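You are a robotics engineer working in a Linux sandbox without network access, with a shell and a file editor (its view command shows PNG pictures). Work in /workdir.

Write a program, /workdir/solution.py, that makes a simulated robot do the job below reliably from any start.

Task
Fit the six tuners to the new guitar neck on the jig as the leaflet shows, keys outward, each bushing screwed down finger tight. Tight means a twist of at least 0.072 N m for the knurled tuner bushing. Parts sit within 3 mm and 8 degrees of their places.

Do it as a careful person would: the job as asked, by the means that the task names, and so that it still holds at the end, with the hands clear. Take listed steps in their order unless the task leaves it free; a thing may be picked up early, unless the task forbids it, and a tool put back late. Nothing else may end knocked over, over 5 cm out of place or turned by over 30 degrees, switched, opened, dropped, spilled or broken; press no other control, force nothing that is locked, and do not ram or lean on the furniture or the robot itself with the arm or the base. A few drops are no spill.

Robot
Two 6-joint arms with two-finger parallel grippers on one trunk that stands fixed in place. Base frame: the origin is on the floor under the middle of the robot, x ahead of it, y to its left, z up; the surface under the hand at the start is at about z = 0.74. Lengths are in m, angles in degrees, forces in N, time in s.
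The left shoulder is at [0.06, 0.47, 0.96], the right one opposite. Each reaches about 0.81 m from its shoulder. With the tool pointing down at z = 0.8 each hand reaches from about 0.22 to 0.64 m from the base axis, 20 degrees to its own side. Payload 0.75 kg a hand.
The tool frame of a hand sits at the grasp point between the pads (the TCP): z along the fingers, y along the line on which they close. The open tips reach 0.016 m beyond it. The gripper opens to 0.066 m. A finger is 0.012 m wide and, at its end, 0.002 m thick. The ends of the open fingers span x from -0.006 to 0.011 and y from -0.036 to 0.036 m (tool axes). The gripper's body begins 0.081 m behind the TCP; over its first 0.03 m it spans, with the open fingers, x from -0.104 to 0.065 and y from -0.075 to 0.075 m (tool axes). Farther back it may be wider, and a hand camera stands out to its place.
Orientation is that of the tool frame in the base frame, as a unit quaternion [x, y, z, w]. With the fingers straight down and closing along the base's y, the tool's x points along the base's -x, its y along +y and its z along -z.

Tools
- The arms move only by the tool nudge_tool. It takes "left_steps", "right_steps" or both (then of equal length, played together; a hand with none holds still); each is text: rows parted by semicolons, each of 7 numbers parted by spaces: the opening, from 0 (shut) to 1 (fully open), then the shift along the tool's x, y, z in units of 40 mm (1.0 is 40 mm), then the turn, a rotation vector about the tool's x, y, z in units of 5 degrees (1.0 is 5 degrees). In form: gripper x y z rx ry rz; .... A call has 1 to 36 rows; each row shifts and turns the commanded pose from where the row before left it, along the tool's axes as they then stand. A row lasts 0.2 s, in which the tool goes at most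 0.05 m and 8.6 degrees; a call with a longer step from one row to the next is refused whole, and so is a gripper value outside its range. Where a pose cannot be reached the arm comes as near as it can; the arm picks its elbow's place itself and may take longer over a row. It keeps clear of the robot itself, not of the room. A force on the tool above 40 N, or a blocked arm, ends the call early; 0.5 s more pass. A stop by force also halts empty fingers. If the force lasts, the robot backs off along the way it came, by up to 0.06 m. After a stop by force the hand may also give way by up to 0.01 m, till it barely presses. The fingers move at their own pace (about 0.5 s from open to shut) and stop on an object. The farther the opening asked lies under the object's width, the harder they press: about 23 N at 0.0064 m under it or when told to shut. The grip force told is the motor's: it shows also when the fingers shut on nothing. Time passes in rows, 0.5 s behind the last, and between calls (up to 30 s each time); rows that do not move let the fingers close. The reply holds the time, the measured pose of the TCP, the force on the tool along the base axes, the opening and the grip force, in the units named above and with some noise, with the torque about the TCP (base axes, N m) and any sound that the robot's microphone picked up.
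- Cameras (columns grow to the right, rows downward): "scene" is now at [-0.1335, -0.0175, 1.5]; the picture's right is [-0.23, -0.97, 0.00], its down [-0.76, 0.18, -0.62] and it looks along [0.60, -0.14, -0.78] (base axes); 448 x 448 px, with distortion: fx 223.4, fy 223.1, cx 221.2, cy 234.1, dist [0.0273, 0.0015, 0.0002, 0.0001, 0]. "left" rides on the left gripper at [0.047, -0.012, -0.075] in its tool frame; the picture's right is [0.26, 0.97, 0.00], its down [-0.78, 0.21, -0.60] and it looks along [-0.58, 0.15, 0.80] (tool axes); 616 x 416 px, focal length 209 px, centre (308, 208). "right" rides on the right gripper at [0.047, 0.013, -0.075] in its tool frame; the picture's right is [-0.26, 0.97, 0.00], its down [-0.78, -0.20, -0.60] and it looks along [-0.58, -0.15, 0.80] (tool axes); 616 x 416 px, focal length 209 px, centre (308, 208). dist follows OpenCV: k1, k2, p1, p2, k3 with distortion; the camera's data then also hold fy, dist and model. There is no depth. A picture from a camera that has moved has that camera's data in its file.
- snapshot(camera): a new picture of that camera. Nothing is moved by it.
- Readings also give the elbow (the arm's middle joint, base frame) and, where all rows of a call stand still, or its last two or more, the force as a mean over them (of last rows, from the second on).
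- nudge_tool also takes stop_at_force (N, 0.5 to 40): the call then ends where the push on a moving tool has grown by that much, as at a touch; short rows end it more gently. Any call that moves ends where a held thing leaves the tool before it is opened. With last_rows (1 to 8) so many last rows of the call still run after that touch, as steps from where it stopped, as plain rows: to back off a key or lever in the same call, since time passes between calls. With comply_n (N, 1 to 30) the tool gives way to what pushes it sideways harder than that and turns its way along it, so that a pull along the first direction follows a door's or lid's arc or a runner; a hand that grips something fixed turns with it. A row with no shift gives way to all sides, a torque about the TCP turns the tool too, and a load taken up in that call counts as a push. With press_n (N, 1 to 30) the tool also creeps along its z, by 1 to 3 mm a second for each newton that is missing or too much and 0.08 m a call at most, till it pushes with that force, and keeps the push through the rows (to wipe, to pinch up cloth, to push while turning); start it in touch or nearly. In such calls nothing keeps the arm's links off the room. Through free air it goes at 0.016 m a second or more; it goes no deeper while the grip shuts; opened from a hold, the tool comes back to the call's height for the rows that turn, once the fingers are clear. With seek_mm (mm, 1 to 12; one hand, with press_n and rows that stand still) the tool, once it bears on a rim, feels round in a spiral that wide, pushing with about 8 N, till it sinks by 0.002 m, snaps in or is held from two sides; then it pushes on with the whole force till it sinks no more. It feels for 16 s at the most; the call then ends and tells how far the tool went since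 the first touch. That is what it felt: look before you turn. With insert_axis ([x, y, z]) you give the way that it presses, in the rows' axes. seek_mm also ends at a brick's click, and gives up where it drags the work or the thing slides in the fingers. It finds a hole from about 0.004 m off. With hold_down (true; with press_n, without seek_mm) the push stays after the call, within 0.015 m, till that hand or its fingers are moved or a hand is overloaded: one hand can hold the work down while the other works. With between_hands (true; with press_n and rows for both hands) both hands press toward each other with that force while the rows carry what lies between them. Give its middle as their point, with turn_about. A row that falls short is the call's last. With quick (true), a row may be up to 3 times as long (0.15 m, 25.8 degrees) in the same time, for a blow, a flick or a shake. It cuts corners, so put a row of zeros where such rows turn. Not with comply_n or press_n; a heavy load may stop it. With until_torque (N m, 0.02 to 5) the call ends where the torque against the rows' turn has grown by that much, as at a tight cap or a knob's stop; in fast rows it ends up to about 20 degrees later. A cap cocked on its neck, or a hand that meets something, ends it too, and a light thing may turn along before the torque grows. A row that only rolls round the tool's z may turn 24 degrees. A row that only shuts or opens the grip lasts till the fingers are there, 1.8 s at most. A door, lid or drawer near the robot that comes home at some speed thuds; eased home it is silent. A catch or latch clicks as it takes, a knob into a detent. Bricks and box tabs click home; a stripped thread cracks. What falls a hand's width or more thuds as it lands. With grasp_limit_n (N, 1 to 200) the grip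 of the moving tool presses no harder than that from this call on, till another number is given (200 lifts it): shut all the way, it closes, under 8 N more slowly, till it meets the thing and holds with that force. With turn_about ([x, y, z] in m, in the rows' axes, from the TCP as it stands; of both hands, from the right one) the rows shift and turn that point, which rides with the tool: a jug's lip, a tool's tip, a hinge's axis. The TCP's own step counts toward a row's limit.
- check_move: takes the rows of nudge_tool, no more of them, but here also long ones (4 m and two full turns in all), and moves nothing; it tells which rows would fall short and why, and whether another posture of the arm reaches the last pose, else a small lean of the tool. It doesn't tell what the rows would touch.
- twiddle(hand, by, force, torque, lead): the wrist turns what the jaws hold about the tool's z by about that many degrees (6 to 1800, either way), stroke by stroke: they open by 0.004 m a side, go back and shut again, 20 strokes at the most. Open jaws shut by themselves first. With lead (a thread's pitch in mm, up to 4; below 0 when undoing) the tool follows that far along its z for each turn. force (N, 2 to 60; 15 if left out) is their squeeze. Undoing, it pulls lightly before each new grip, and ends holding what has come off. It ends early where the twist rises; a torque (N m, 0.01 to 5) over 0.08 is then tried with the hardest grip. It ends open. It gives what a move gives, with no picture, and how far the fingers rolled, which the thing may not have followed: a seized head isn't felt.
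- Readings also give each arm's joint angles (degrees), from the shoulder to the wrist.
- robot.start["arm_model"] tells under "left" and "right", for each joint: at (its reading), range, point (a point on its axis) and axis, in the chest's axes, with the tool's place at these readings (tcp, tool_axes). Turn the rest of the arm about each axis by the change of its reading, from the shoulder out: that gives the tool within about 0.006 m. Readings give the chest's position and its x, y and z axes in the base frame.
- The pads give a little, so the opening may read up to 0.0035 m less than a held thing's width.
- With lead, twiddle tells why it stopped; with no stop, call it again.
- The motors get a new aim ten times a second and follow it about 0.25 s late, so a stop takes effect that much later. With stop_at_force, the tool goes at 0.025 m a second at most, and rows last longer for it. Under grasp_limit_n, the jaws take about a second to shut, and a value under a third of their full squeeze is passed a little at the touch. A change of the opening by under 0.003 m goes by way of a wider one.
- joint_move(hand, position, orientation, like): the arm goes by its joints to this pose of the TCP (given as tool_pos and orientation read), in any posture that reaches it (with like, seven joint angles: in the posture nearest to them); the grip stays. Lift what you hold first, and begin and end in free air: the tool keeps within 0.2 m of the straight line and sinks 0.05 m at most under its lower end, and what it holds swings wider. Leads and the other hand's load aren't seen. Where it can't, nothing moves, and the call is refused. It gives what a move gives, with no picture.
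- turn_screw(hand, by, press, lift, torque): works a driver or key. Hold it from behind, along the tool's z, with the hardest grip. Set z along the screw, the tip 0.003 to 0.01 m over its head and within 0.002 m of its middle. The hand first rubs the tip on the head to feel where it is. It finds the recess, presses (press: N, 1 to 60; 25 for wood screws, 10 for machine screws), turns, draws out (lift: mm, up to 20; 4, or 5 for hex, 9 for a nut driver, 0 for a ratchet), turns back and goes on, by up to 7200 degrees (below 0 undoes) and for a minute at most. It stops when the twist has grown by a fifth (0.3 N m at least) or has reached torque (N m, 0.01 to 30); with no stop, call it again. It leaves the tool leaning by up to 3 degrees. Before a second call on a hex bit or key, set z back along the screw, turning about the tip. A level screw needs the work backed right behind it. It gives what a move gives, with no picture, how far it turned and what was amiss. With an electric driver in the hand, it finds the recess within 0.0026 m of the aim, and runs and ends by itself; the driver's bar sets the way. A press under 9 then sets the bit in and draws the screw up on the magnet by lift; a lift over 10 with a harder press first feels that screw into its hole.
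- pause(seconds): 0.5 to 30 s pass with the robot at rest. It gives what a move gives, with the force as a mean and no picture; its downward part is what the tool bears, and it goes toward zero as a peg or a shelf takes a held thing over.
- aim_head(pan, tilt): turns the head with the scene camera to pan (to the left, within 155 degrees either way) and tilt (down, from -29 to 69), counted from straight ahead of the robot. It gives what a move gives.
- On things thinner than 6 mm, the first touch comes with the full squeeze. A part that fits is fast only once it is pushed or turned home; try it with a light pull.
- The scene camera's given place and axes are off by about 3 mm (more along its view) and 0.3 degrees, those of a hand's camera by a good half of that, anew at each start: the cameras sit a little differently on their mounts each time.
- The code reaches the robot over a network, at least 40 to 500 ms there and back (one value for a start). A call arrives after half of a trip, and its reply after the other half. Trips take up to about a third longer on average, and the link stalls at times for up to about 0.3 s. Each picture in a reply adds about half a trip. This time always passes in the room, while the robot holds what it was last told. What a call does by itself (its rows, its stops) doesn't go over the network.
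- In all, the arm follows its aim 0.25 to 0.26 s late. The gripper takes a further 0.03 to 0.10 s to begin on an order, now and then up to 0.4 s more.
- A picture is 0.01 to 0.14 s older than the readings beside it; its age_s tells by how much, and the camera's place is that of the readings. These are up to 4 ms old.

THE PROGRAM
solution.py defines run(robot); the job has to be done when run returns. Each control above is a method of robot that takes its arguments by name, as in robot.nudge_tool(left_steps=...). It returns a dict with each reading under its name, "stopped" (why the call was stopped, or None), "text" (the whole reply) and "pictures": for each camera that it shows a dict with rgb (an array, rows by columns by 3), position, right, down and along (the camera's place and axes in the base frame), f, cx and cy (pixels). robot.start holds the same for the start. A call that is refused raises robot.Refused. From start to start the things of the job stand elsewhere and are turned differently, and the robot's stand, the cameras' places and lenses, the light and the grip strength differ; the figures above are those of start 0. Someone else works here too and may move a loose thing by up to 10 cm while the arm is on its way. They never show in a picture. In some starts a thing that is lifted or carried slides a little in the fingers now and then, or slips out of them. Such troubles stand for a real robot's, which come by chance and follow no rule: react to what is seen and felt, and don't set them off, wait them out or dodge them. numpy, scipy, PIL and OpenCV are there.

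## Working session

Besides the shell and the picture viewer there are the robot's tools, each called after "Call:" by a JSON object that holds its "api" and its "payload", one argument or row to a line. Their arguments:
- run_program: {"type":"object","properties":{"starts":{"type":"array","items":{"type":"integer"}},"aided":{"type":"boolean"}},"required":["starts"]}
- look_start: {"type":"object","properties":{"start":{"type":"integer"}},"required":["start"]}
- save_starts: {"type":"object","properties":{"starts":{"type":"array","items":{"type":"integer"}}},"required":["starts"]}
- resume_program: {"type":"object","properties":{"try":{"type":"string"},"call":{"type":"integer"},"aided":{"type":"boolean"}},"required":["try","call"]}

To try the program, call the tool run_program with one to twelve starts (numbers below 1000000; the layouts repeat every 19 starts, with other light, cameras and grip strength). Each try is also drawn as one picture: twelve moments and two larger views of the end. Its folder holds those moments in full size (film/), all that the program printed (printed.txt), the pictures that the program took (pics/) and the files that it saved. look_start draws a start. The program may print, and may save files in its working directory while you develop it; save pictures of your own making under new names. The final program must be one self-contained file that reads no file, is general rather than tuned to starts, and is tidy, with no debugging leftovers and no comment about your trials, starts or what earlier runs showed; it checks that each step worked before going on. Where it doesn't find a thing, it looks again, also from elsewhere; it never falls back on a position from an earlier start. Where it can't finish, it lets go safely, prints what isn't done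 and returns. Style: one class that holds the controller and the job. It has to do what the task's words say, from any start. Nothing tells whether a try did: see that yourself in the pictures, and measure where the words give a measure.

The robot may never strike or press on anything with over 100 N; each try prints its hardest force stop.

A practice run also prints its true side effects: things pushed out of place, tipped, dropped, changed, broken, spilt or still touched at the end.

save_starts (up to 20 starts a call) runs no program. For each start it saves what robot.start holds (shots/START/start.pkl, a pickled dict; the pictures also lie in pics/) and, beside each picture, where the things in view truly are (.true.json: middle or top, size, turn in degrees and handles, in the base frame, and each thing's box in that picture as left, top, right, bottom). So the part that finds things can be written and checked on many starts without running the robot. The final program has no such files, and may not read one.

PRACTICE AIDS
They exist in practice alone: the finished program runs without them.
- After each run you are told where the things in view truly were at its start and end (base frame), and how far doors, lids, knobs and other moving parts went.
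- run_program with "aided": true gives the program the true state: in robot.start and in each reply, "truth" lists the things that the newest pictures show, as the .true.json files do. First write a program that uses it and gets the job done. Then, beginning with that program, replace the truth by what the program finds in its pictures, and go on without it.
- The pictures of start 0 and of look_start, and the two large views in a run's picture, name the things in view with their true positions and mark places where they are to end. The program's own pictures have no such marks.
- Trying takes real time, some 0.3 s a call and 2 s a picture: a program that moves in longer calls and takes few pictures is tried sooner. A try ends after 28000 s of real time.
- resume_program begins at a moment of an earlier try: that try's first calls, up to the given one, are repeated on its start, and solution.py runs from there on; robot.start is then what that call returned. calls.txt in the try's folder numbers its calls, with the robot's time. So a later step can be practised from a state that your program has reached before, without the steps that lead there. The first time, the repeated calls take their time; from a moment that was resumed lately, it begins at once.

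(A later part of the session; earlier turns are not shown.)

```bash
cd /workdir; cat src/f_parts.py src/g_plan.py
```

```text
    # ------------------------------------------------------------ the small parts

    def place_of(self, part):
        """Where a part is now, be it loose, held or fitted."""
        for hand, arm in self.arms.items():
            if arm.held is part:
                return self.tool(hand) @ part.grip
        return part.pose if part.seat is None else self.seat_pose(part.kind, part.seat)

    def seat_pose(self, kind, seat):
        """Where a tuner or a bushing belongs."""
        (x, y), (landmark, origin) = POCKETS[seat], SEAT_BASE[kind]
        return self.pose(landmark) @ frame(about(2, np.pi * (x < 0)), np.add(origin, (x, y, 0)) * MM)

    def neck_seat(self):
        return self.pose("jig") @ frame(origin=np.array([0, POCKETS[0][1], NECK_REST]) * MM)

    def pockets_covered(self):
        return distance(self.pose("neck")[:2, 3], self.neck_seat()[:2, 3]) < 0.085

    def bare(self, part):
        """The name of the shape that shows of a part: once it is fitted, the neck hides some of it."""
        if part.seat is None or not self.pockets_covered():
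            return part.kind
        return "post" if part.kind == "tuner" else "head"

    def screen(self, view, point, part=None):
        """Marks the pixels in which the fingers, or parts other than one, may hide what lies at a point."""
        view.cover, eye = view.hidden.copy(), view.pose[:3, 3]
        for other in self.parts:
            if other is not part and distance(self.place_of(other)[:3, 3], eye) < distance(point, eye) + 0.02:
                paint(view.cover, view, SHAPES[self.bare(other)].blocks, self.place_of(other), 1, grow=1)

    def clue(self, view, kind, pose):
        """A view with its maps, and the directions and places of the edges that a part shows in it."""
        edges = outline(SHAPES[kind], carry(inverse(pose), view.pose[:3, 3]))
        return view, self.maps(view), edge_directions(view, edges, pose), carry(pose, edges.points)

    def match_part(self, views, kind, pose, spread, starts=2):
        """The pose of a part, within a covariance, that fits some views best, and its fit."""
        step = hunt([self.clue(view, kind, pose) for view in views], pose[:3, 3], spread, self.generator)
        return max((fit_shape(views, SHAPES[kind], pose, spread, reaches, start)
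                    for start, reaches in ((step, (3, 2, 2)), (0 * step, (5, 3, 2, 2)))[:starts]), key=SECOND)

    def range_part(self, views, kind, pose, eye, floor):
        """Slides a pose along the sight line from an eye to where it rests on the floor and suits the views."""
        shifts = np.arange(-30, 31)[:, None] * MM * unit(carry(pose, SHAPES[kind].corners.mean(0)) - eye)
        scores = -0.012 * np.minimum(abs(clearance(kind, shifted(pose, shifts), floor)), 12 * MM) / MM
        for view, maps, ways, points in (self.clue(view, kind, pose) for view in views):
            scores += maps[ways, pixel_indices(view, frame(origin=shifts), points)].mean(1)
        return shifted(pose, shifts[scores.argmax()])

    def rest_part(self, views, kind, pose, floor):
        """Fits a part that rests on something near a pose, standing flat if it can; gives its pose and its fit."""
        options = [(pose, looseness((2, 2, 2), (4, 4, 4)), 0)]
        if len(views) == 1:
            options.append((pose, looseness((1.5, 1.5, 1), (1, 1, 1)), 0.05))
        if askew(pose) < 22 * DEG:
            options.append((levelled(kind, pose, floor), looseness((2.5, 2.5, 0.5), (0.3, 0.3, 5)), 0.06 if len(views) > 1 else 0.09))
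        results = []
        for start, spread, bonus in options:
            pose, fit = self.match_part(views, kind, start, spread)
            if len(views) > 1:
                fit = np.mean([fit_shape([view], SHAPES[kind], pose, looseness([0.6] * 3, [0.5] * 3), (2, 2, 2))[1] for view in views])
            shown = np.mean([shows(view, project(view, carry(pose, SHAPES[kind].points)), view.cover) for view in views])
            results.append((pose, fit + bonus - misplacement(kind, pose, floor) - max(0.5 - shown, 0)))
        return max(results, key=SECOND)

    def recognise(self, views, kind, point):
        """The pose of a part near a point that explains some views best, and its fit."""
        floor, tries = self.terrain(parts=False), []
        point = np.r_[point[:2], floor[cells(point + np.c_[ring(12 * MM), np.zeros(16)])].mean() + 9 * MM]
        for view in views:
            for pose in guesses(view, kind, point, 6):
                pose = self.range_part(views, kind, pose, view.pose[:3, 3], floor)
                pose, fit = self.match_part(views, kind, pose, looseness((2, 2, 2), (6, 6, 6)), 1)
                tries.append((pose, fit - misplacement(kind, pose, floor)))
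        return max((self.rest_part(views, kind, pose, floor) for pose, _ in sorted(tries, key=lambda result: -result[1])[:3]),
                   key=SECOND)

    def measure_grip(self, hand, view, doubt):
        """Measures how a part sits in the fingers; a small change of its distance from the camera is not believed."""
        part = self.arms[hand].held
        pinch, axis = carry(part.grip, PINCH_POINT[part.kind]), part.grip[:3, 2]
        flat = unit(axis * (1, 0, 1))
        grip = shifted(swung(part.grip, np.cross(axis, flat), pinch), (0, -pinch[1], 0))
        pose = view.tool @ grip
        axes = view.tool[:3, :3] @ np.c_[np.cross((0, 1, 0), flat), (0, 1, 0), flat]
        spread = looseness((doubt, 0.25, doubt), (1, 2.5 * doubt, 2.5 * doubt), axes, pose[:3, :3] @ PINCH_POINT[part.kind])
        view.cover = np.zeros_like(view.hidden)
        paint(view.cover, view, view.fingers.blocks, view.tool, 1, grow=1)
        pose, fit = self.match_part([view], part.kind, pose, spread)
        if fit > PART_FIT:
            before, after = carry(view.tool, pinch), carry(pose, PINCH_POINT[part.kind])
            sight, blur = unit(after - view.pose[:3, 3]), DEPTH_BLUR[part.kind]
            part.grip = inverse(view.tool) @ shifted(pose, np.clip((before - after) @ sight, -blur, blur) * sight)
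        return fit

    # ------------------------------------------------------------ planning

    def things(self):
        """The shapes and poses of the landmarks and of the parts."""
        return [(SHAPES[name], self.pose(name)) for name in LANDMARKS] + [(SHAPES[part.kind], self.place_of(part)) for part in self.parts]

    def terrain(self, without=None, parts=True):
        """A map of the heights of all that stands on the table, a millimetre to a cell."""
        things = [(SHAPES[name], self.pose(name)) for name in LANDMARKS] + [(SHAPES["stand"], self.stand)]
        things += [(SHAPES[part.kind], self.place_of(part)) for part in self.parts if parts and part is not without]
        things.append((SHAPES["leaflet"], self.pose("jig")))
        heights = np.full(MAP_SIZE, TABLE, np.float32)
        for corners in sorted((carry(pose, item.corners) for body, pose in things for item in body.blocks),
                              key=lambda corners: corners[:, 2].max()):
            cv2.fillConvexPoly(heights, cv2.convexHull(np.stack(cells(corners)[::-1], 1)), float(corners[:, 2].max()))
        return cv2.dilate(heights, np.ones((4, 4)))

    def rough_readings(self, hand, tools):
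        errors = self.state[SLOTS[hand]]
        return backward(hand, shifted(tools, -errors[FRAME_TERMS][:3])) - errors[:6]

    def strain(self, hand, tools):
        """How awkward tool poses are for an arm; endless where it cannot take them."""
        costs = np.full(tools.shape[:-2], np.inf)
        lean = np.pi - tilt(tools)
        likely = lean < 62 * DEG
        joints = self.rough_readings(hand, tools[likely])
        room = np.minimum(leeway(joints), leeway(self.rough_readings(hand, shifted(tools[likely], 0.05 * UP))))
        awkward = (0.5 * (lean[likely] / (45 * DEG)) ** 2 + np.exp(-room / (4 * DEG))
                   + 2 * np.exp(-(joints[:, 2] - 37 * DEG) / (10 * DEG)) + 0.15 * (joints[:, 5] / np.pi * 2) ** 2
                   + 0.5 * np.maximum(tools[likely][:, 2, 0], 0) + 4 * tools[likely][:, 2, 1] ** 2)
        able = (room > 0) & (abs(tools[likely][:, 2, 1]) < 0.45)
        near = able & (tools[likely][:, 0, 3] < 0.4)
        read = forward(hand, joints[near])[0]
        able[near] = np.minimum(beam_gap(hand, read), beam_gap(hand, backed(read))) > BEAM_GAP
        costs[likely] = np.where(able, awkward, np.inf)
        return costs

    def tightness(self, hand, tools, opening, terrain):
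        """How near tool poses bring a hand to the terrain; endless where it would touch."""
        points, margins = hand_points(hand, opening)
        costs = np.zeros(len(tools))
        for first in range(0, len(tools), 200):
            places = carry(tools[first:first + 200], points)
            gaps = (places[..., 2] - terrain[cells(places)] - margins).min(1)
            costs[first:first + 200] = np.where(gaps > -0.3 * MM, 0.7 * np.exp(-abs(gaps) / (3 * MM)), np.inf)
        return costs

    def ease(self, kind, pose, grasps, terrain=None):
        """For each hand and grasp, the cost of its best turn at a part's pose, and which turn that is."""
        tools = pose @ grasps
        costs = np.array([self.strain(hand, tools) for hand in HANDS])
        for hand, row in zip(HANDS, costs):
            able = np.isfinite(row)
            if terrain is not None and able.any():
                row[able] += self.tightness(hand, tools[able], PINCH_WIDTH[kind] + GRIP_MARGIN, terrain)
        return costs.min(2), costs.argmin(2)

    def clear_spots(self, kind, terrain):
        """Level places with room for a part: some in reach of both arms, and some in easy reach of each."""
        uneven = cv2.morphologyEx(terrain, cv2.MORPH_GRADIENT, np.ones((3, 3))) > 0.5 * MM
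        spots = carry(self.pose("jig"), lattice(np.arange(-0.23, 0.1, 0.01), np.arange(0.05, 0.7, 0.01), [0]))
        spots[:, 2], room = terrain[cells(spots)], cv2.distanceTransform(np.uint8(~uneven), cv2.DIST_L2, 5)[cells(spots)] * MM
        fit = (room > STOP_ROOM[kind]) & (spots[:, 2] < TABLE + (JIG_TOP + 1) * MM)
        spots, cramp = spots[fit], 3 * np.maximum(STOP_ROOM[kind] + 20 * MM - room[fit], 0)
        reaches, chosen = np.array([distance(spots[:, :2], SHOULDER[hand][:2]) for hand in HANDS]), []
        for scores, count in ((reaches.max(0), 4), (abs(reaches[0] - 0.43), 2), (abs(reaches[1] - 0.43), 1)):
            apart = (spot for spot in spots[np.argsort(scores + cramp)] if clear_of(spot, chosen, 0.045))
            for spot in islice(apart, count):
                chosen.append(spot)
        return chosen

    def stops(self, part, terrain):
        """Where a part can be left on the way: for each stop its pose at rest, then others from which it drops into that."""
        rests, now = [np.eye(3)], self.place_of(part) if part.pose is None else part.pose
        if tilt(now) > 60 * DEG:
            rests += [now[:3, :3]] + [about(1, 90 * DEG)] * (part.kind == "bushing")
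        stops, spots = [], self.clear_spots(part.kind, terrain)
        for rest in rests:
            slants = [np.eye(3)]
            if tilt(now) > 60 * DEG and part.kind == "tuner" and rest[2, 2] == 1:
                slants += [about(axis, angle * DEG) for axis in (0, 1) for angle in (-20, 20)]
            if part.kind == "bushing" and abs(rest[2, 2]) < 0.01:
                slants += [about(1, angle * DEG) for angle in (-15, 15)]
            turns = np.arange(1 if part.kind == "bushing" and abs(rest[2, 2]) > 0.9 else 24) * 15 * DEG
            poses = grounded(part.kind, frame(about(2, turns)[:, None] @ rest @ np.array(slants)))
            stops += [stop for spot in spots for stop in shifted(poses, spot)]
        return stops

    def route(self, part, goal, holder=None, direct=False):
        """The first leg of the easiest way to bring a part to its goal: hand, grasp, and where to set it down."""
        kind, terrain = part.kind, self.terrain(part)
        grasps = GRASPS[kind].poses
        extra = GRASPS[kind].costs + self.generator.uniform(0, 0.4 * min(self.setbacks, 3), len(grasps))
        if holder:
            own = frame(about(2, np.arange(grasps.shape[1]) * 15 * DEG)) @ inverse(part.grip)
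            grasps, extra = np.vstack([grasps, own[None]]), np.r_[extra, -REGRASP / 2]
            first, turns = np.full((2, len(grasps)), np.inf), np.zeros((2, len(grasps)), int)
            first[HANDS.index(holder), -1], terrain = 0, terrain - 1.5 * MM
        else:
            first, turns = self.ease(kind, part.pose, grasps, terrain)

        def tables(stop, terrain=None):
            costs = np.array([self.ease(kind, pose, grasps, terrain)[0].ravel() for pose in stop])
            return np.minimum(costs[0], costs.min(0) + SLANT), costs[0]

        stops, checked, extra, first = [goal[None]], {0}, np.tile(extra, 2), first.ravel()
        unseen = np.tile(UNSEEN[kind] * np.maximum(grasps[:, 0, 2, 0] - 0.1, 0)
                         + GRAZING[kind] * np.maximum(130 * DEG - tilt(grasps[:, 0]), 0), 2)
        both = [tables(stops[0], terrain) + unseen]
        if (first + both[0][0] + extra).min() > EASY_ROUTE and not direct:
            stops += self.stops(part, terrain)
            both += [tables(stop) for stop in stops[1:]]
        put, take = np.swapaxes(both, 0, 1)
        while True:
            remaining = np.r_[0, np.full(len(stops) - 1, np.inf)]
            for _ in range(4):
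                onward = (put + remaining[:, None]).min(0) + extra
                remaining[1:] = (take[1:] + onward).min(1) + REGRASP
            if not np.isfinite((first + onward).min()):
                raise Mishap(f"there is no way to take a {kind} to its place")
            lead = np.argmin(first + onward)
            way = [np.argmin(put[:, lead] + remaining)]
            while way[-1] and len(way) < 5:
                way.append(np.argmin(put[:, np.argmin(take[way[-1]] + onward)] + remaining))
            if checked.issuperset(way):
                break
            for stop in set(way) - checked:
                put[stop], take[stop] = tables(stops[stop], terrain)
                checked.add(stop)
        (side, index), stop = divmod(lead, len(grasps)), stops[way[0]]
        costs, there = np.array([self.ease(kind, pose, grasps[index:index + 1], terrain) for pose in stop])[:, :, side, 0].T
        slant = np.argmin(costs + SLANT * (np.arange(len(stop)) > 0))
        return Record(hand=HANDS[side], grasp=grasps[index, turns[side, index]], legs=len(way), rest=stop[0],
                      tool=stop[slant] @ grasps[index, int(there[slant])], cost=(first + onward).min())

    def stroke_arc(self, part):
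        """The hand and the tool poses, in a bushing's seat, of the easiest clockwise stroke on it."""
        terrain, seat, choices = self.terrain(part), self.seat_pose("bushing", part.seat), []
        headings = np.arange(0, -540, -ARC_STEP / DEG) * DEG
        for lean in np.array([0, 12, 22, 30, 37, 43, 48, 53, -12, -22, -30, -37]) * DEG:
            aside = np.full(len(headings), np.sign(lean) * np.interp(abs(lean) / DEG, (0, 22, 48), (0, 1, 4.2)))
            depth = (2.4 - (5 - abs(aside)) * abs(np.sin(lean))) / np.cos(lean)
            arc = pinch("bushing", headings, lean, aside, depth)
            for hand in HANDS:
                costs = self.strain(hand, seat @ arc)
                able = np.isfinite(costs)
                costs[able] += self.tightness(hand, seat @ arc[able], PINCH_WIDTH["bushing"] + GRIP_MARGIN, terrain)
                for steps in (24, 20, 16, 13, 11, 9, 8, 7, 6, 5, 4, 3, 2):
                    worst = np.lib.stride_tricks.sliding_window_view(costs, steps + 1).max(1)
                    choices.append((worst.min() + 10 / steps, hand, arc[worst.argmin():][:steps + 1]))
        cost, hand, arc = min(choices, key=FIRST)
        if not np.isfinite(cost):
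            raise Mishap("there is no room to turn a bushing")
        return hand, arc

    def vantage(self, hands, target, reach, sight, heading):
        """The hand and the tool pose from which a point is best seen from a distance, about along a sight line."""
        headings, leans, farther = lattice(np.arange(-180, 180, 15) * DEG, np.arange(-30, 61, 10) * DEG, (1, 1.2, 1.45, 1.8)).T
        terrain, choices = np.maximum(self.terrain(), TABLE + 50 * MM), []
        for hand in hands:
            mount = self.arms[hand].mount
            spots = carry(mount, reach * farther[:, None] * unit(np.array([0, -0.55, 1])))
            tools = frame(leaning(headings, leans), target) @ frame(origin=-spots)
            lines = unit(target - carry(tools, mount[:3, 3]))
            costs = self.strain(hand, tools) + 8 * (1 - lines @ unit(sight)) + 3 * (farther - 1) + self.arms[hand].parked
            if heading is not None:
                costs += 2 * (1 - np.cos(headings - heading))
            best = np.argsort(costs)[:400]
            costs = costs[best] + self.tightness(hand, shifted(tools[best], -10 * MM * UP), FULL_OPENING, terrain)
            choices.append((costs.min(), hand, tools[best[costs.argmin()]]))
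        cost, hand, tool = min(choices, key=FIRST)
        if not np.isfinite(cost):
            raise Mishap("a place is out of sight")
        return hand, tool

    def look_at(self, target, reach, sight=-UP, hands=HANDS, heading=None):
        hand, tool = self.vantage(hands, target, reach, sight, heading)
        self.travel(hand, tool, FULL_OPENING)
        view = self.look(hand)
        self.scan(view)
        return view
```

```bash
cd /workdir; cat dev/harness.py dev/x14.py tools/lg.sh tools/build.py; ls -la runs/024_start85 runs/024_start92; for r in runs/024_start*; do echo $r $(tail -1 $r/log.txt | cut -c1-100); done
```

```text
import resource, os, pickle, time, traceback, copy
np.set_printoptions(precision=2, suppress=True, linewidth=200)
KIND={'machine head tuner':'tuner','knurled tuner bushing':'bushing','tuner jig':'jig','tuner board':'board','new guitar neck':'neck'}
def tpose(t):
    k=KIND[t['name']]; R=about(2,(t['yaw']+90)*DEG); c=np.array(t['centre'],float)
    if k=='tuner': return frame(R,c-R@[.0135,0,0]+[0,0,t['foot_top_z'][0]-c[2]])
    return frame(R,[c[0],c[1],t['foot_top_z'][0]])
def fmt(s): return '(%s | %s)'%(' '.join('%.1f'%(x/MM) for x in s[:3]),' '.join('%.1f'%(x/DEG) for x in s[3:]))
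def brief(a):
    if isinstance(a,Record) and hasattr(a,'kind'): return '%s@%s/%.0f'%(a.kind,np.round(a.pose[:3,3]/MM).astype(int),tilt(a.pose)/DEG)
    if isinstance(a,np.ndarray) and a.shape==(4,4): return '%s/%.0f'%(np.round(a[:3,3]/MM).astype(int),180-tilt(a)/DEG)
    if isinstance(a,np.ndarray) and a.shape==(3,): return str(np.round(a/MM,1))
    if isinstance(a,np.ndarray) and a.size>50: return 'map'
    if isinstance(a,Record) and hasattr(a,'legs'): return 'leg(%s n%d c%.1f %s)'%(a.hand,a.legs,a.cost,brief(a.tool))
    if isinstance(a,Record) and hasattr(a,'image'): return 'view%d'%a.number
    if isinstance(a,(float,np.floating)): return '%.4g'%a
    if isinstance(a,(tuple,list)): return '['+' '.join(map(brief,a[:6]))+']'
    return str(a)[:60]
T0=time.time()
class Spy:
    def __init__(s,robot,dev): s.r=robot; s.dev=dev; s.start=robot.start; s.Refused=robot.Refused
    def __getattr__(s,name):
        def f(**k):
            d=s.dev; d.calls+=1; r=getattr(s.r,name)(**k)
            if 'truth' in r: d.truth=r['truth']
            if 't' in r: d.t=r['t']
            if name!='snapshot':
                h='left' if 'left_steps' in k or k.get('hand')=='left' else 'right'
                extra=[l for l in r['text'].split('\n') if not l.startswith(('left','right','chest','t:','head'))]
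                extra=[l for l in extra if not l.startswith('stops so')]
                if 'short' in r['text'] and not extra: extra=[l for l in r['text'].split('\n') if 'short' in l]
                if r['stopped'] or extra: d.note('  !',name,*(extra or [r['stopped']]))
                d.replies.append((d.calls,name,k,{a:b for a,b in r.items() if a not in('pictures','truth','text')}))
            return r
        return f
class Dev(TunerFitter):
    TRACE=()
    def __init__(s,robot):
        s.calls=0; s.t=0; s.views=[]; s.replies=[]; s.truth=robot.start.get('truth'); s.depth=0; s.npic=0; s.folder=os.getcwd()
        s.logf=open('log.txt','w'); ck=globals().get('RESUME')
        if ck and 't' in robot.start and robot.start['t']>1:
            s.robot,s.reply=Spy(robot,s),robot.start; s.restore('/workdir/runs/'+(ck if isinstance(ck,str) else ck(robot.start['t'],int(s.folder.split('start')[-1].split('_')[0])))+'.pkl')
        else: super().__init__(Spy(robot,s))
    def note(s,*a): print('%4d %4.0f %4.0f'%(s.calls,s.t,time.time()-T0),' '*s.depth,*a,file=s.logf,flush=True)
    def snapshot(s,camera):
        v=super().snapshot(camera); s.npic+=1; v.number=s.npic; s.flush(); s.last=v; return v
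    def flush(s):
        v=getattr(s,'last',None)
        if v is not None:
            s.views.append(dict(number=v.number,camera=v.camera,pose=v.pose,tool=getattr(v,'tool',None),focal=v.focal,centre=v.centre,call=s.calls,
                width=s.reply.get(v.camera+'_width'),joints=getattr(v,'joints',None),truth=getattr(v,'truth',None),**getattr(v,'then',{})))
        s.last=None
    def mark(s,v):
        v.truth=s.truth; v.then=dict(marks={n:s.pose(n) for n in s.origins},parts=[(p.kind,s.place_of(p),p.seat) for p in s.parts],agreement=dict(getattr(v,'agreement',{})),
                    held=[i for i,p in enumerate(s.parts) if any(a.held is p for a in s.arms.values())])
    def order(s,control,**k):
        if getattr(s,'last',None) is not None and not hasattr(s.last,'then'): s.mark(s.last)
        return super().order(control,**k)
    def look(s,camera):
        t=time.process_time(); v=super().look(camera); s.note('look',v.number,camera,' '.join('%s%.2f'%(n[0],a) for n,a in v.agreement.items()),'%.1fs'%(time.process_time()-t)); return v
    def match_part(s,*a,**k):
        s.last_seated=r=super().match_part(*a,**k); return r
    def checkpoint(s,tag):
        D={k:v for k,v in vars(s).items() if k not in('robot','logf','views','replies','last','folder','npic','reply','search','last_stroke')}
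        pickle.dump(D,open('ck_%s.pkl'%tag,'wb')); s.note('CHECKPOINT',tag,'cpu %.0f rss %d'%(time.process_time(),resource.getrusage(0).ru_maxrss/1024),s.tj())
    def complain(s,e):
        if not isinstance(e,Mishap): s.note('CRASH',traceback.format_exc())
        s.note('COMPLAIN',e); super().complain(e)
    def attempt(s,step):
        r=super().attempt(step); s.checkpoint(str(s.calls)); s.finish(); return r
    def restore(s,path):
        vars(s).update(pickle.load(open(path,'rb'))); s.depth=0; s.forget(s.pose('board')[:3,3])
    def finish(s):
        if getattr(s,'last',None) is not None and not hasattr(s.last,'then'): s.mark(s.last)
        s.flush(); pickle.dump(dict(views=s.views,replies=s.replies),open('views.pkl','wb'))
    def true_part(s,kind,near):
        c=[t for t in s.truth or [] if KIND.get(t['name'])==kind]
        return min(c,key=lambda t:distance(t['centre'],near)) if c else None
    def tr(s,part):
        t=s.true_part(part.kind,carry(s.place_of(part),MIDDLE[part.kind])); return '%s yaw %s tilt %s z %s'%(t['centre'],t['yaw'],t['tilt'],t['foot_top_z']) if t else '-'
    def tj(s):
        t=[t for t in s.truth or [] if t['name']=='tuner jig']; return 'jig %s yaw %s'%(t[0]['centre'],t[0]['yaw']) if t else '-'
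    def tn(s):
        t=[t for t in s.truth or [] if t['name']=='new guitar neck']; return '%s yaw %s tilt %s z %s'%(t[0]['centre'],t[0]['yaw'],t[0]['tilt'],t[0]['foot_top_z']) if t else '-'
def traced(name):
    inner=getattr(TunerFitter,name)
    def f(s,*a,**k):
        quiet=name in('arrive','sight','measure_grip','route','grip','recognise','rest_part','seated','watch_neck','stroke','stroke_arc')
        t0=time.process_time()
        if not quiet: s.note(name,*map(brief,a))
        s.depth+=1
        try: r=inner(s,*a,**k)
        except Mishap as e:
            if not hasattr(e,'told'): e.told=1; s.note('MISHAP',name,e)
            raise
        finally: s.depth-=1
        if name=='arrive': s.arrived=s.tool(a[0])
        if quiet:
            more=''
            if name=='measure_grip': g=s.arms[a[0]].held; more='pinch %s axis %s'%(brief(carry(g.grip,PINCH_POINT[g.kind])),g.grip[:3,2].round(3)*100)
            if name=='grip': more='width %.1f force %.1f'%(s.reply[a[0]+'_width']/MM,s.reply[a[0]+'_finger_force'])
            if name=='seated': more='fit %.2f '%s.last_seated[1]+fmt(step_to(s.seat_pose(a[0].kind,a[0].seat),s.last_seated[0]))+' truth '+s.tr(a[0])
            if name=='watch_neck': more=str((s.neck_errors(s.neck_seat()).ravel()/MM).round(1))+' hold '+fmt(step_to(frame(leaning(90*DEG,0),NECK_BALANCE),inverse(s.arms['right'].held.grip)))+' '+s.tn()
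            if name=='arrive': a=a[:2]; more=fmt(step_to(a[1],s.tool(a[0])))
            if name=='stroke':
                h=a[0]; rp,b,e=s.reply,s.arrived,s.tool(h); t=s.true_part('bushing',e[:3,3]); more='deg %.0f tq %.2f w %.1f/%.0f start %s end %s yaw %s z %s'%(r/DEG,rp[h+'_ft_torque'][2],rp[h+'_width']/MM,rp[h+'_finger_force'],brief(b[:3,3]-a[1][0][:3,3]),brief(e[:3,3]-a[1][-1][:3,3]),t and t['yaw'],t and t['foot_top_z'][0]); a=a[:1]
            if name=='sight': more=brief(a[1].pose)+' truth '+s.tr(a[1])
            if name=='stroke_arc': more='%d deg, lean %.0f'%(ARC_STEP/DEG*(len(r[1])-1),180-tilt(r[1][0])/DEG); a=()
            if name=='route': more='%.1fs'%(time.process_time()-t0)
            if name!='rest_part': s.note(name,*map(brief,a),'->',brief(r) if name!='stroke' else '',more)
        return r
    setattr(Dev,name,f)
for _n in 'arrive sight measure_grip route grip pick release park inspect recognise rest_part seated fit_one insert set_down put_aside lose forget lay_neck screw_down sink watch_neck stroke take_neck carry_neck align_neck sink_neck check_neck find_neck return_neck stroke_arc uncover_pockets get_bearings inspect_work turn_bushing push_home'.split():
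    if hasattr(TunerFitter,_n): traced(_n)
def run(robot):
    d=Dev(robot)
    try: experiment(d)
    except Exception: d.note(traceback.format_exc()); print(traceback.format_exc()[-400:])
    finally: d.finish()
def experiment(d):
    d.work()
#!/bin/bash
# lg.sh run from to [extra grep -v]
awk -v a=$2 -v b=$3 '$1>=a && $1<=b' /workdir/runs/$1/log.txt | grep -v "arrive\|look \|park\| grip \|rest_part\|^ \[\|forget\|no way\| release\| sink ${4:+\|$4}" | sed 's/  */ /g' | cut -c1-170
"""build.py [harness.py]: joins src/*.py into solution.py (and dev/sol.py for offline tests)."""
import glob,sys,os
text=''.join(open(f).read() for f in sorted(glob.glob('/workdir/src/[a-z]_*.py')))
open('/workdir/dev/sol.py','w').write(text)
if len(sys.argv)>1:
    if sys.argv[1]!='final':
        for f in sys.argv[1:]: text+='\n\n'+open(f).read()
    compile(text,'solution.py','exec')
    open('/workdir/solution.py','w').write(text)
print(len(text.split('\n')),'lines')
runs/024_start85:
total 30144
drwxr-xr-x  2 agent agent     4096 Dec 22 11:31 .
drwxr-xr-x 88 agent agent     4096 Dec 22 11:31 ..
-rw-r--r--  1 agent agent   156790 Jan  1  1970 calls.txt
-rw-r--r--  1 agent agent   195026 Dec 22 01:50 ck_100.pkl
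-rw-r--r--  1 agent agent   196175 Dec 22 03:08 ck_1184.pkl
-rw-r--r--  1 agent agent   195188 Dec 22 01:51 ck_126.pkl
-rw-r--r--  1 agent agent   196607 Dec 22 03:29 ck_1462.pkl
-rw-r--r--  1 agent agent   195348 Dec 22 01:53 ck_163.pkl
-rw-r--r--  1 agent agent   196504 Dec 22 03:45 ck_1685.pkl
-rw-r--r--  1 agent agent   196418 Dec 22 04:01 ck_1910.pkl
-rw-r--r--  1 agent agent   195514 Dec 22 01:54 ck_200.pkl
-rw-r--r--  1 agent agent   196491 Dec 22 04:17 ck_2148.pkl
-rw-r--r--  1 agent agent   195676 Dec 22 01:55 ck_224.pkl
-rw-r--r--  1 agent agent   196349 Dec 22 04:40 ck_2487.pkl
-rw-r--r--  1 agent agent   196487 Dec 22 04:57 ck_2732.pkl
-rw-r--r--  1 agent agent   195841 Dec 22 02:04 ck_284.pkl
-rw-r--r--  1 agent agent   196496 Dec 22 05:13 ck_2969.pkl
-rw-r--r--  1 agent agent   196341 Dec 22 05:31 ck_3218.pkl
-rw-r--r--  1 agent agent   196113 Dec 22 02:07 ck_353.pkl
-rw-r--r--  1 agent agent   196717 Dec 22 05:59 ck_3570.pkl
-rw-r--r--  1 agent agent   196729 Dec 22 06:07 ck_3644.pkl
-rw-r--r--  1 agent agent   196148 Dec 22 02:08 ck_377.pkl
-rw-r--r--  1 agent agent   196872 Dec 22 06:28 ck_3902.pkl
-rw-r--r--  1 agent agent   196710 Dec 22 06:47 ck_4131.pkl
-rw-r--r--  1 agent agent   196869 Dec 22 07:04 ck_4360.pkl
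-rw-r--r--  1 agent agent   195948 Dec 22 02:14 ck_451.pkl
-rw-r--r--  1 agent agent   196864 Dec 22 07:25 ck_4632.pkl
-rw-r--r--  1 agent agent   196259 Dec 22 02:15 ck_474.pkl
-rw-r--r--  1 agent agent   196489 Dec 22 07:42 ck_4890.pkl
-rw-r--r--  1 agent agent   197121 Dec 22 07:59 ck_5147.pkl
-rw-r--r--  1 agent agent   197269 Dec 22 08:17 ck_5406.pkl
-rw-r--r--  1 agent agent   195917 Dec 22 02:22 ck_548.pkl
-rw-r--r--  1 agent agent   197182 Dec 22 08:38 ck_5690.pkl
-rw-r--r--  1 agent agent   196442 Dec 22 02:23 ck_572.pkl
-rw-r--r--  1 agent agent   197099 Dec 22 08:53 ck_5907.pkl
-rw-r--r--  1 agent agent   197120 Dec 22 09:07 ck_6128.pkl
-rw-r--r--  1 agent agent   197204 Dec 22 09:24 ck_6386.pkl
-rw-r--r--  1 agent agent   196230 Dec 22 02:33 ck_685.pkl
-rw-r--r--  1 agent agent   196525 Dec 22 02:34 ck_712.pkl
-rw-r--r--  1 agent agent   194693 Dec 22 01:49 ck_76.pkl
-rw-r--r--  1 agent agent   196627 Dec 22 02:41 ck_780.pkl
-rw-r--r--  1 agent agent   196442 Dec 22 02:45 ck_850.pkl
-rw-r--r--  1 agent agent   196361 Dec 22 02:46 ck_858.pkl
-rw-r--r--  1 agent agent   196350 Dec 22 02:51 ck_938.pkl
-rw-r--r--  1 agent agent   934670 Jan  1  1970 film.png
-rw-r--r--  1 agent agent   442993 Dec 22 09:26 log.txt
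-rw-r--r--  1 agent agent      858 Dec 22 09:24 printed.txt
-rw-r--r--  1 agent agent   121000 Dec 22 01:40 solution.py
-rw-r--r--  1 agent agent 21070647 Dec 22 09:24 views.pkl

runs/024_start92:
total 10520
drwxr-xr-x  2 agent agent    4096 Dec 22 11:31 .
drwxr-xr-x 88 agent agent    4096 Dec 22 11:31 ..
-rw-r--r--  1 agent agent   30565 Jan  1  1970 calls.txt
-rw-r--r--  1 agent agent  196543 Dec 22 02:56 ck_1032.pkl
-rw-r--r--  1 agent agent  196712 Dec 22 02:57 ck_1055.pkl
-rw-r--r--  1 agent agent  194683 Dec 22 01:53 ck_106.pkl
-rw-r--r--  1 agent agent  196720 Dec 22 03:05 ck_1145.pkl
-rw-r--r--  1 agent agent  196538 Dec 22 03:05 ck_1148.pkl
-rw-r--r--  1 agent agent  196526 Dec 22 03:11 ck_1243.pkl
-rw-r--r--  1 agent agent  196535 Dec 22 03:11 ck_1249.pkl
-rw-r--r--  1 agent agent  196536 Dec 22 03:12 ck_1255.pkl
-rw-r--r--  1 agent agent  196533 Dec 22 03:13 ck_1261.pkl
-rw-r--r--  1 agent agent  196536 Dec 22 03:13 ck_1267.pkl
-rw-r--r--  1 agent agent  196535 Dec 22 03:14 ck_1273.pkl
-rw-r--r--  1 agent agent  196536 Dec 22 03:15 ck_1279.pkl
-rw-r--r--  1 agent agent  196534 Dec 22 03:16 ck_1285.pkl
-rw-r--r--  1 agent agent  196536 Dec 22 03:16 ck_1291.pkl
-rw-r--r--  1 agent agent  196534 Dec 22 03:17 ck_1297.pkl
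-rw-r--r--  1 agent agent  196534 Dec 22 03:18 ck_1303.pkl
-rw-r--r--  1 agent agent  196535 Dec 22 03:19 ck_1310.pkl
-rw-r--r--  1 agent agent  196535 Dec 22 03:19 ck_1311.pkl
-rw-r--r--  1 agent agent  195077 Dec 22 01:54 ck_132.pkl
-rw-r--r--  1 agent agent  195244 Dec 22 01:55 ck_156.pkl
-rw-r--r--  1 agent agent  194457 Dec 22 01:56 ck_167.pkl
-rw-r--r--  1 agent agent  195403 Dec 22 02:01 ck_250.pkl
-rw-r--r--  1 agent agent  195576 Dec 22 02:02 ck_273.pkl
-rw-r--r--  1 agent agent  195734 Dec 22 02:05 ck_317.pkl
-rw-r--r--  1 agent agent  195822 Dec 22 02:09 ck_360.pkl
-rw-r--r--  1 agent agent  196115 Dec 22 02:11 ck_416.pkl
-rw-r--r--  1 agent agent  196162 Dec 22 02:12 ck_440.pkl
-rw-r--r--  1 agent agent  195610 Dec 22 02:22 ck_580.pkl
-rw-r--r--  1 agent agent  196168 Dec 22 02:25 ck_657.pkl
-rw-r--r--  1 agent agent  195686 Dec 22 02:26 ck_663.pkl
-rw-r--r--  1 agent agent  196278 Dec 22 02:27 ck_692.pkl
-rw-r--r--  1 agent agent  196174 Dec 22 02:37 ck_805.pkl
-rw-r--r--  1 agent agent  196296 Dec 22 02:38 ck_832.pkl
-rw-r--r--  1 agent agent  196351 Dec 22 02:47 ck_921.pkl
-rw-r--r--  1 agent agent  196526 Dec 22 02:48 ck_949.pkl
-rw-r--r--  1 agent agent  948541 Jan  1  1970 film.png
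-rw-r--r--  1 agent agent  118999 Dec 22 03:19 log.txt
-rw-r--r--  1 agent agent     630 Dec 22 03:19 printed.txt
-rw-r--r--  1 agent agent  121000 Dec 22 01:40 solution.py
-rw-r--r--  1 agent agent 2638345 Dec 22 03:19 views.pkl
runs/024_start76 977 2184 4761 CHECKPOINT 977 cpu 284 rss 334 jig [0.545, -0.274, 0.759] yaw -90.0
runs/024_start79 1005 2245 4909 CHECKPOINT 1005 cpu 394 rss 356 jig [0.543, -0.274, 0.759] yaw -89.0
runs/024_start80 1408 2555 6008 CHECKPOINT 1408 cpu 480 rss 351 jig [0.593, -0.225, 0.759] yaw -89.0
runs/024_start82 1239 2294 5415 CHECKPOINT 1239 cpu 324 rss 342 jig [0.594, -0.225, 0.759] yaw -90.0
runs/024_start83 1163 2166 5006 CHECKPOINT 1163 cpu 320 rss 316 jig [0.491, -0.324, 0.759] yaw -89.0
runs/024_start85 6422 19923 27992 look 2556 left f0.90 b0.97 0.1s
runs/024_start88 924 1661 4190 CHECKPOINT 924 cpu 236 rss 328 -
runs/024_start89 959 2163 4889 CHECKPOINT 959 cpu 270 rss 335 jig [0.543, -0.275, 0.759] yaw -89.0
runs/024_start90 1065 2283 5321 CHECKPOINT 1065 cpu 223 rss 326 -
runs/024_start91 1251 2795 6106 CHECKPOINT 1251 cpu 550 rss 387 jig [0.545, -0.275, 0.759] yaw -90.0
runs/024_start92 1311 2600 5923 CHECKPOINT 1311 cpu 589 rss 348 jig [0.593, -0.226, 0.759] yaw -89.0
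runs/024_start93 972 1884 4634 CHECKPOINT 972 cpu 334 rss 338 jig [0.547, -0.225, 0.759] yaw -90.0
```

```bash
cd /workdir; cat src/a_base.py | sed -n 1,278p
```

```text
"""Fits six tuners to a guitar neck on its jig and screws their bushings down.

The arms are soft and their readings are some degrees off, so the program measures
everything with the hand cameras: the jig, the parts board and the neck serve as
landmarks from which each arm is calibrated as it works. Poses are 4 x 4 matrices in
the base frame, in metres and radians; the shapes of things are given in millimetres.
"""
from collections import Counter
from contextlib import suppress
from functools import cache, partial
from itertools import islice
from operator import itemgetter
from types import SimpleNamespace as Record

import cv2
import numpy as np
from scipy.sparse import csr_matrix

MM = 0.001
DEG = np.pi / 180
UP = np.array([0.0, 0.0, 1.0])
TABLE = 0.74
SAFE_HEIGHT = 0.825
HANDS = ("left", "right")
FIRST, SECOND = itemgetter(0), itemgetter(1)


# ---------------------------------------------------------------- poses

def turn(vector):
    """The rotation matrix of a rotation vector, or of each of many."""
    vector = np.asarray(vector, float)
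    if vector.ndim == 1:
        return cv2.Rodrigues(vector)[0]
    cross = np.cross(np.eye(3), vector[..., None, :])
    angle = np.linalg.norm(vector, axis=-1)[..., None, None] / np.pi
    return np.eye(3) + np.sinc(angle) * cross + np.sinc(angle / 2) ** 2 / 2 * cross @ cross


def quaternion(rotation):
    vector = turn_vector(rotation)
    angle = np.linalg.norm(vector)
    return np.r_[vector * np.sinc(angle / (2 * np.pi)) / 2, np.cos(angle / 2)]


def turn_vector(rotation):
    """The rotation vector of a rotation matrix."""
    skew = rotation - rotation.T
    sine = np.array([skew[2, 1], skew[0, 2], skew[1, 0]]) / 2
    cosine = (np.trace(rotation) - 1) / 2
    if cosine < -0.99:
        return cv2.Rodrigues(np.ascontiguousarray(rotation))[0].ravel()
    return sine / np.sinc(np.arctan2(np.linalg.norm(sine), cosine) / np.pi)


def about(axis, angle):
    """Rotations about axis 0, 1 or 2, for one angle or an array of them."""
    angle = np.asarray(angle, float)
    result = np.zeros(angle.shape + (3, 3))
    a, b = (axis + 1) % 3, (axis + 2) % 3
    result[..., axis, axis] = 1
    result[..., a, a] = result[..., b, b] = np.cos(angle)
    result[..., b, a] = np.sin(angle)
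    result[..., a, b] = -np.sin(angle)
    return result


def frame(rotation=np.eye(3), origin=(0, 0, 0)):
    rotation, origin = np.asarray(rotation, float), np.asarray(origin, float)
    pose = np.zeros(np.broadcast_shapes(rotation.shape[:-2], origin.shape[:-1]) + (4, 4))
    pose[..., :3, :3], pose[..., :3, 3], pose[..., 3, 3] = rotation, origin, 1
    return pose


def inverse(pose):
    return np.linalg.inv(pose)


def carry(pose, points):
    """Points given in a frame (or in several), as seen from outside it."""
    points = np.asarray(points, float)
    if points.ndim == 1:
        return pose[..., :3, :3] @ points + pose[..., :3, 3]
    return points @ np.swapaxes(pose[..., :3, :3], -1, -2) + pose[..., None, :3, 3]


def shifted(pose, shift):
    return frame(pose[..., :3, :3], pose[..., :3, 3] + shift)


def stepped(pose, step):
    """A pose shifted by step[:3] and turned about its own origin by step[3:]."""
    return frame(turn(step[3:]) @ pose[:3, :3], pose[:3, 3] + step[:3])


def step_to(pose, goal):
    return np.r_[goal[:3, 3] - pose[:3, 3], turn_vector(goal[:3, :3] @ pose[:3, :3].T)]


def lever(arm):
    """Turns a step about one point into the same step about another, an arm's length away."""
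    matrix = np.eye(6)
    matrix[:3, 3:] = [[0, arm[2], -arm[1]], [-arm[2], 0, arm[0]], [arm[1], -arm[0], 0]]
    return matrix


def swung(pose, vector, pivot):
    """A pose turned by a rotation vector about a point."""
    rotation = turn(vector)
    return frame(rotation @ pose[:3, :3], pivot + rotation @ (pose[:3, 3] - pivot))


def spun_like(pose, other):
    """A pose turned about its own z, so as to be as like another as it can."""
    between = pose[:3, :3].T @ other[:3, :3]
    return pose @ frame(about(2, np.arctan2(between[1, 0] - between[0, 1], between[0, 0] + between[1, 1])))


def leaning(heading, lean):
    """The tool's axes with its fingers leaning toward a heading, the camera beneath."""
    return about(2, heading) @ about(1, np.pi - np.asarray(lean))


def upward(tool):
    """The steepest way up that keeps a thing midway between the fingers."""
    return unit(UP - tool[:3, 1] * tool[2, 1])


def tilt(pose):
    return np.arccos(np.clip(pose[..., 2, 2], -1, 1))


def unit(vectors):
    return vectors / (np.linalg.norm(vectors, axis=-1, keepdims=True) + 1e-12)


def distance(a, b):
    return np.linalg.norm(np.asarray(a) - b, axis=-1)


def clear_of(points, places, radius):
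    """Which points lie, seen from above, beyond a radius of all the places."""
    x, y = np.moveaxis(points[..., :2], -1, 0).astype(np.float32)
    clear = np.ones(x.shape, bool)
    for place in np.float32(places):
        clear &= (x - place[0]) ** 2 + (y - place[1]) ** 2 > radius ** 2
    return clear


def central(poses, steps):
    """So many steps from the middle of a row of poses."""
    return poses[max(len(poses) - steps - 1, 0) // 2:][:steps + 1]


def lattice(*axes):
    """All combinations of the given values, one to a row."""
    return np.stack(np.meshgrid(*axes, indexing="ij"), -1).reshape(-1, len(axes))


# ---------------------------------------------------------------- arms

SHOULDER = {"left": np.array([0.06, 0.47, 0.96]), "right": np.array([0.06, -0.47, 0.96])}
JOINT_SIGNS = {"left": np.array([-1, 1, 1, -1, 1, -1]), "right": np.ones(6)}
UPPER_ARM = np.array([0.05955, 0, 0.3])
FOREARM = 0.3
HAND_LENGTH = 0.1997
PARKING = np.array([0.25, 0, 0.03])
FULL_OPENING = 0.066
ROW_SHIFT, ROW_TURN, MOST_ROWS = 0.04, 5 * DEG, 36
FINGERTIP = np.array([3.5, 0, 16.25]) * MM


def forward(hand, joints):
    """The tool's pose, and a point on each joint's axis with the axis itself, for one posture or many."""
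    angles = np.moveaxis(joints, -1, 0)
    base = about(2, angles[0])
    elbow = SHOULDER[hand] + base @ about(1, angles[1]) @ UPPER_ARM
    forearm = base @ about(1, angles[1] + angles[2])
    wrist = elbow + FOREARM * forearm[..., 2]
    rolled = forearm @ about(2, angles[3])
    tool = rolled @ about(1, angles[4]) @ about(2, angles[5])
    shoulder = SHOULDER[hand] + np.zeros_like(elbow)
    points = np.stack([shoulder, shoulder, elbow, wrist, wrist, wrist], -2)
    axes = np.stack([base[..., 2], base[..., 1], base[..., 1], forearm[..., 2], rolled[..., 1], tool[..., 2]], -2)
    return frame(tool, wrist + HAND_LENGTH * tool[..., 2]), points, axes


def jacobian(hand, joints):
    tool, points, axes = forward(hand, joints)
    return np.hstack([np.cross(axes, tool[:3, 3] - points), axes]).T


def backward(hand, tool):
    """The joint angles for one tool pose or many; not a number where out of reach."""
    wrist = tool[..., :3, 3] - HAND_LENGTH * tool[..., :3, 2] - SHOULDER[hand]
    heading = np.arctan2(wrist[..., 1], wrist[..., 0])
    upper, crank = np.linalg.norm(UPPER_ARM), np.arctan2(UPPER_ARM[0], UPPER_ARM[2])
    cosine = ((wrist ** 2).sum(-1) - upper ** 2 - FOREARM ** 2) / (2 * upper * FOREARM)
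    bend = np.arccos(np.where(abs(cosine) < 1, cosine, np.nan))
    shoulder = (np.arctan2(np.hypot(wrist[..., 0], wrist[..., 1]), wrist[..., 2]) - crank
                - np.arctan2(FOREARM * np.sin(bend), upper + FOREARM * np.cos(bend)))
    forearm = about(2, heading) @ about(1, shoulder + bend + crank)
    rest = np.swapaxes(forearm, -1, -2) @ tool[..., :3, :3]
    return np.stack([heading, shoulder, bend + crank,
                     np.arctan2(rest[..., 1, 2], rest[..., 0, 2]), tilt(rest),
                     np.arctan2(rest[..., 2, 1], -rest[..., 2, 0])], -1)


def leeway(joints):
    """How far a posture is from the limits, a straight elbow and a straight wrist."""
    low = np.array([-100, -60, 37, -100, 13, -165]) * DEG
    high = np.array([100, 69.5, 140, 100, 118, 165]) * DEG
    return np.nan_to_num(np.minimum(joints - low, high - joints).min(-1), nan=-1)


def in_rows(hand, start, goal, pace=1.0):
    """Postures from one to another, each within a share of a row's limits from the last."""
    if not np.isfinite(goal - start).all():
        return [goal]
    rates = np.array([jacobian(hand, joints) @ (goal - start) for joints in (start, (start + goal) / 2, goal)])
    shift, swing = np.linalg.norm(rates.reshape(3, 2, 3), axis=2).max(0)
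    return list(np.linspace(start, goal, int(max(shift / 0.046, swing / (8 * DEG)) / pace) + 2)[1:])


def weight_torques(hand, joints):
    """Roughly what the arm's own weight asks of each joint, in N m."""
    tool, points, axes = forward(hand, joints)
    centres = [(points[1] + points[2]) / 2, (points[2] + points[3]) / 2, carry(tool, [0, 0, -0.12])]
    torques = np.zeros(6)
    for centre, weight, count in zip(centres, (12, 12, 9), (2, 3, 5)):
        torques[:count] += (np.cross(centre - points, -weight * UP) * axes).sum(1)[:count]
    return torques


def slack(hand, joints):
    """How far the joints sag from their command, and by how much more or less friction holds them."""
    torques = weight_torques(hand, joints)
    return (np.array([0, 0.34 + 0.077 * torques[1], 0.45, 0, 0.53 * torques[4], 0]) * DEG,
            np.array([0.15, 0.5 + 0.031 * torques[1], 0.4, 0.15, 0.18, 0.15]) * DEG)


def read_joints(reply, hand):
    """The joint angles of a reply, sharpened by its finer reading of the tool's position."""
    joints = np.radians(reply[hand + "_joint angles"])[[0, 1, 3, 4, 5, 6]] * JOINT_SIGNS[hand]
    rates = jacobian(hand, joints)[:3]
    miss = reply[hand + "_tool_pos"] - forward(hand, joints)[0][:3, 3]
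    return joints + rates.T @ np.linalg.solve(rates @ rates.T + 0.02 * np.eye(3), miss)


# The errors of an arm: five terms for each joint's reading, then small steps of the base,
# the links and the flange, a part that holds only near one posture, and the camera's mount.
ARM_SPREAD = np.r_[np.array([1.2, 1.2, 1.2, 3.5, 2.5, 4]) * DEG, [0.006] * 6, [0.005] * 12,
                   [0, 0.0005, 0.001, 0.005, 0.005, 0], [6 * MM] * 3, [0.4 * DEG] * 2,
                   [1 * MM] * 3, [0.3 * DEG] * 2, [0.5 * MM] * 3, [0.15 * DEG] * 3,
                   np.array([2.2, 1.6, 3]) * MM, [0.2 * DEG] * 3] + 1e-6
JOINT_TERMS, FRAME_TERMS, LOCAL_TERMS, MOUNT_TERMS = slice(30), slice(30, 46), slice(40, 46), slice(46, 52)


def error_model(hand, joints, errors):
    """The true joint angles, a further small step of the tool, and the tool's step per error."""
    swing = joints - [0, 0.7, 1.2, 0, 0.9, 0]
    basis = np.array([np.ones(6), swing, np.sin(swing), np.cos(swing) - 1,
                      weight_torques(hand, joints) - [0, 10, 4, 0, 0, 0]])
    true = joints + (basis * errors[JOINT_TERMS].reshape(5, 6)).sum(0)
    tool, points, axes = forward(hand, true)
    rates = np.zeros((len(errors), 6))
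    rates[JOINT_TERMS] = (basis[:, :, None] * jacobian(hand, true).T).reshape(30, 6)
    rates[30:33, :3] = np.eye(3)
    rates[33:35] = np.hstack([np.cross(np.eye(3)[:2], tool[:3, 3] - points[0]), np.eye(3)[:2]])
    rates[35:38, :3] = unit(points[2] - points[1]), axes[3], axes[5]
    rates[38:40, 3:] = tool[:3, :2].T
    rates[LOCAL_TERMS] = np.eye(6)
    return true, errors[FRAME_TERMS] @ rates[FRAME_TERMS], rates.T


def nearness(joints, others):
    """How much of an arm's local errors carries over from one posture to another."""
    return np.exp(-np.sum((joints - others) ** 2) / (30 * DEG) ** 2)
```

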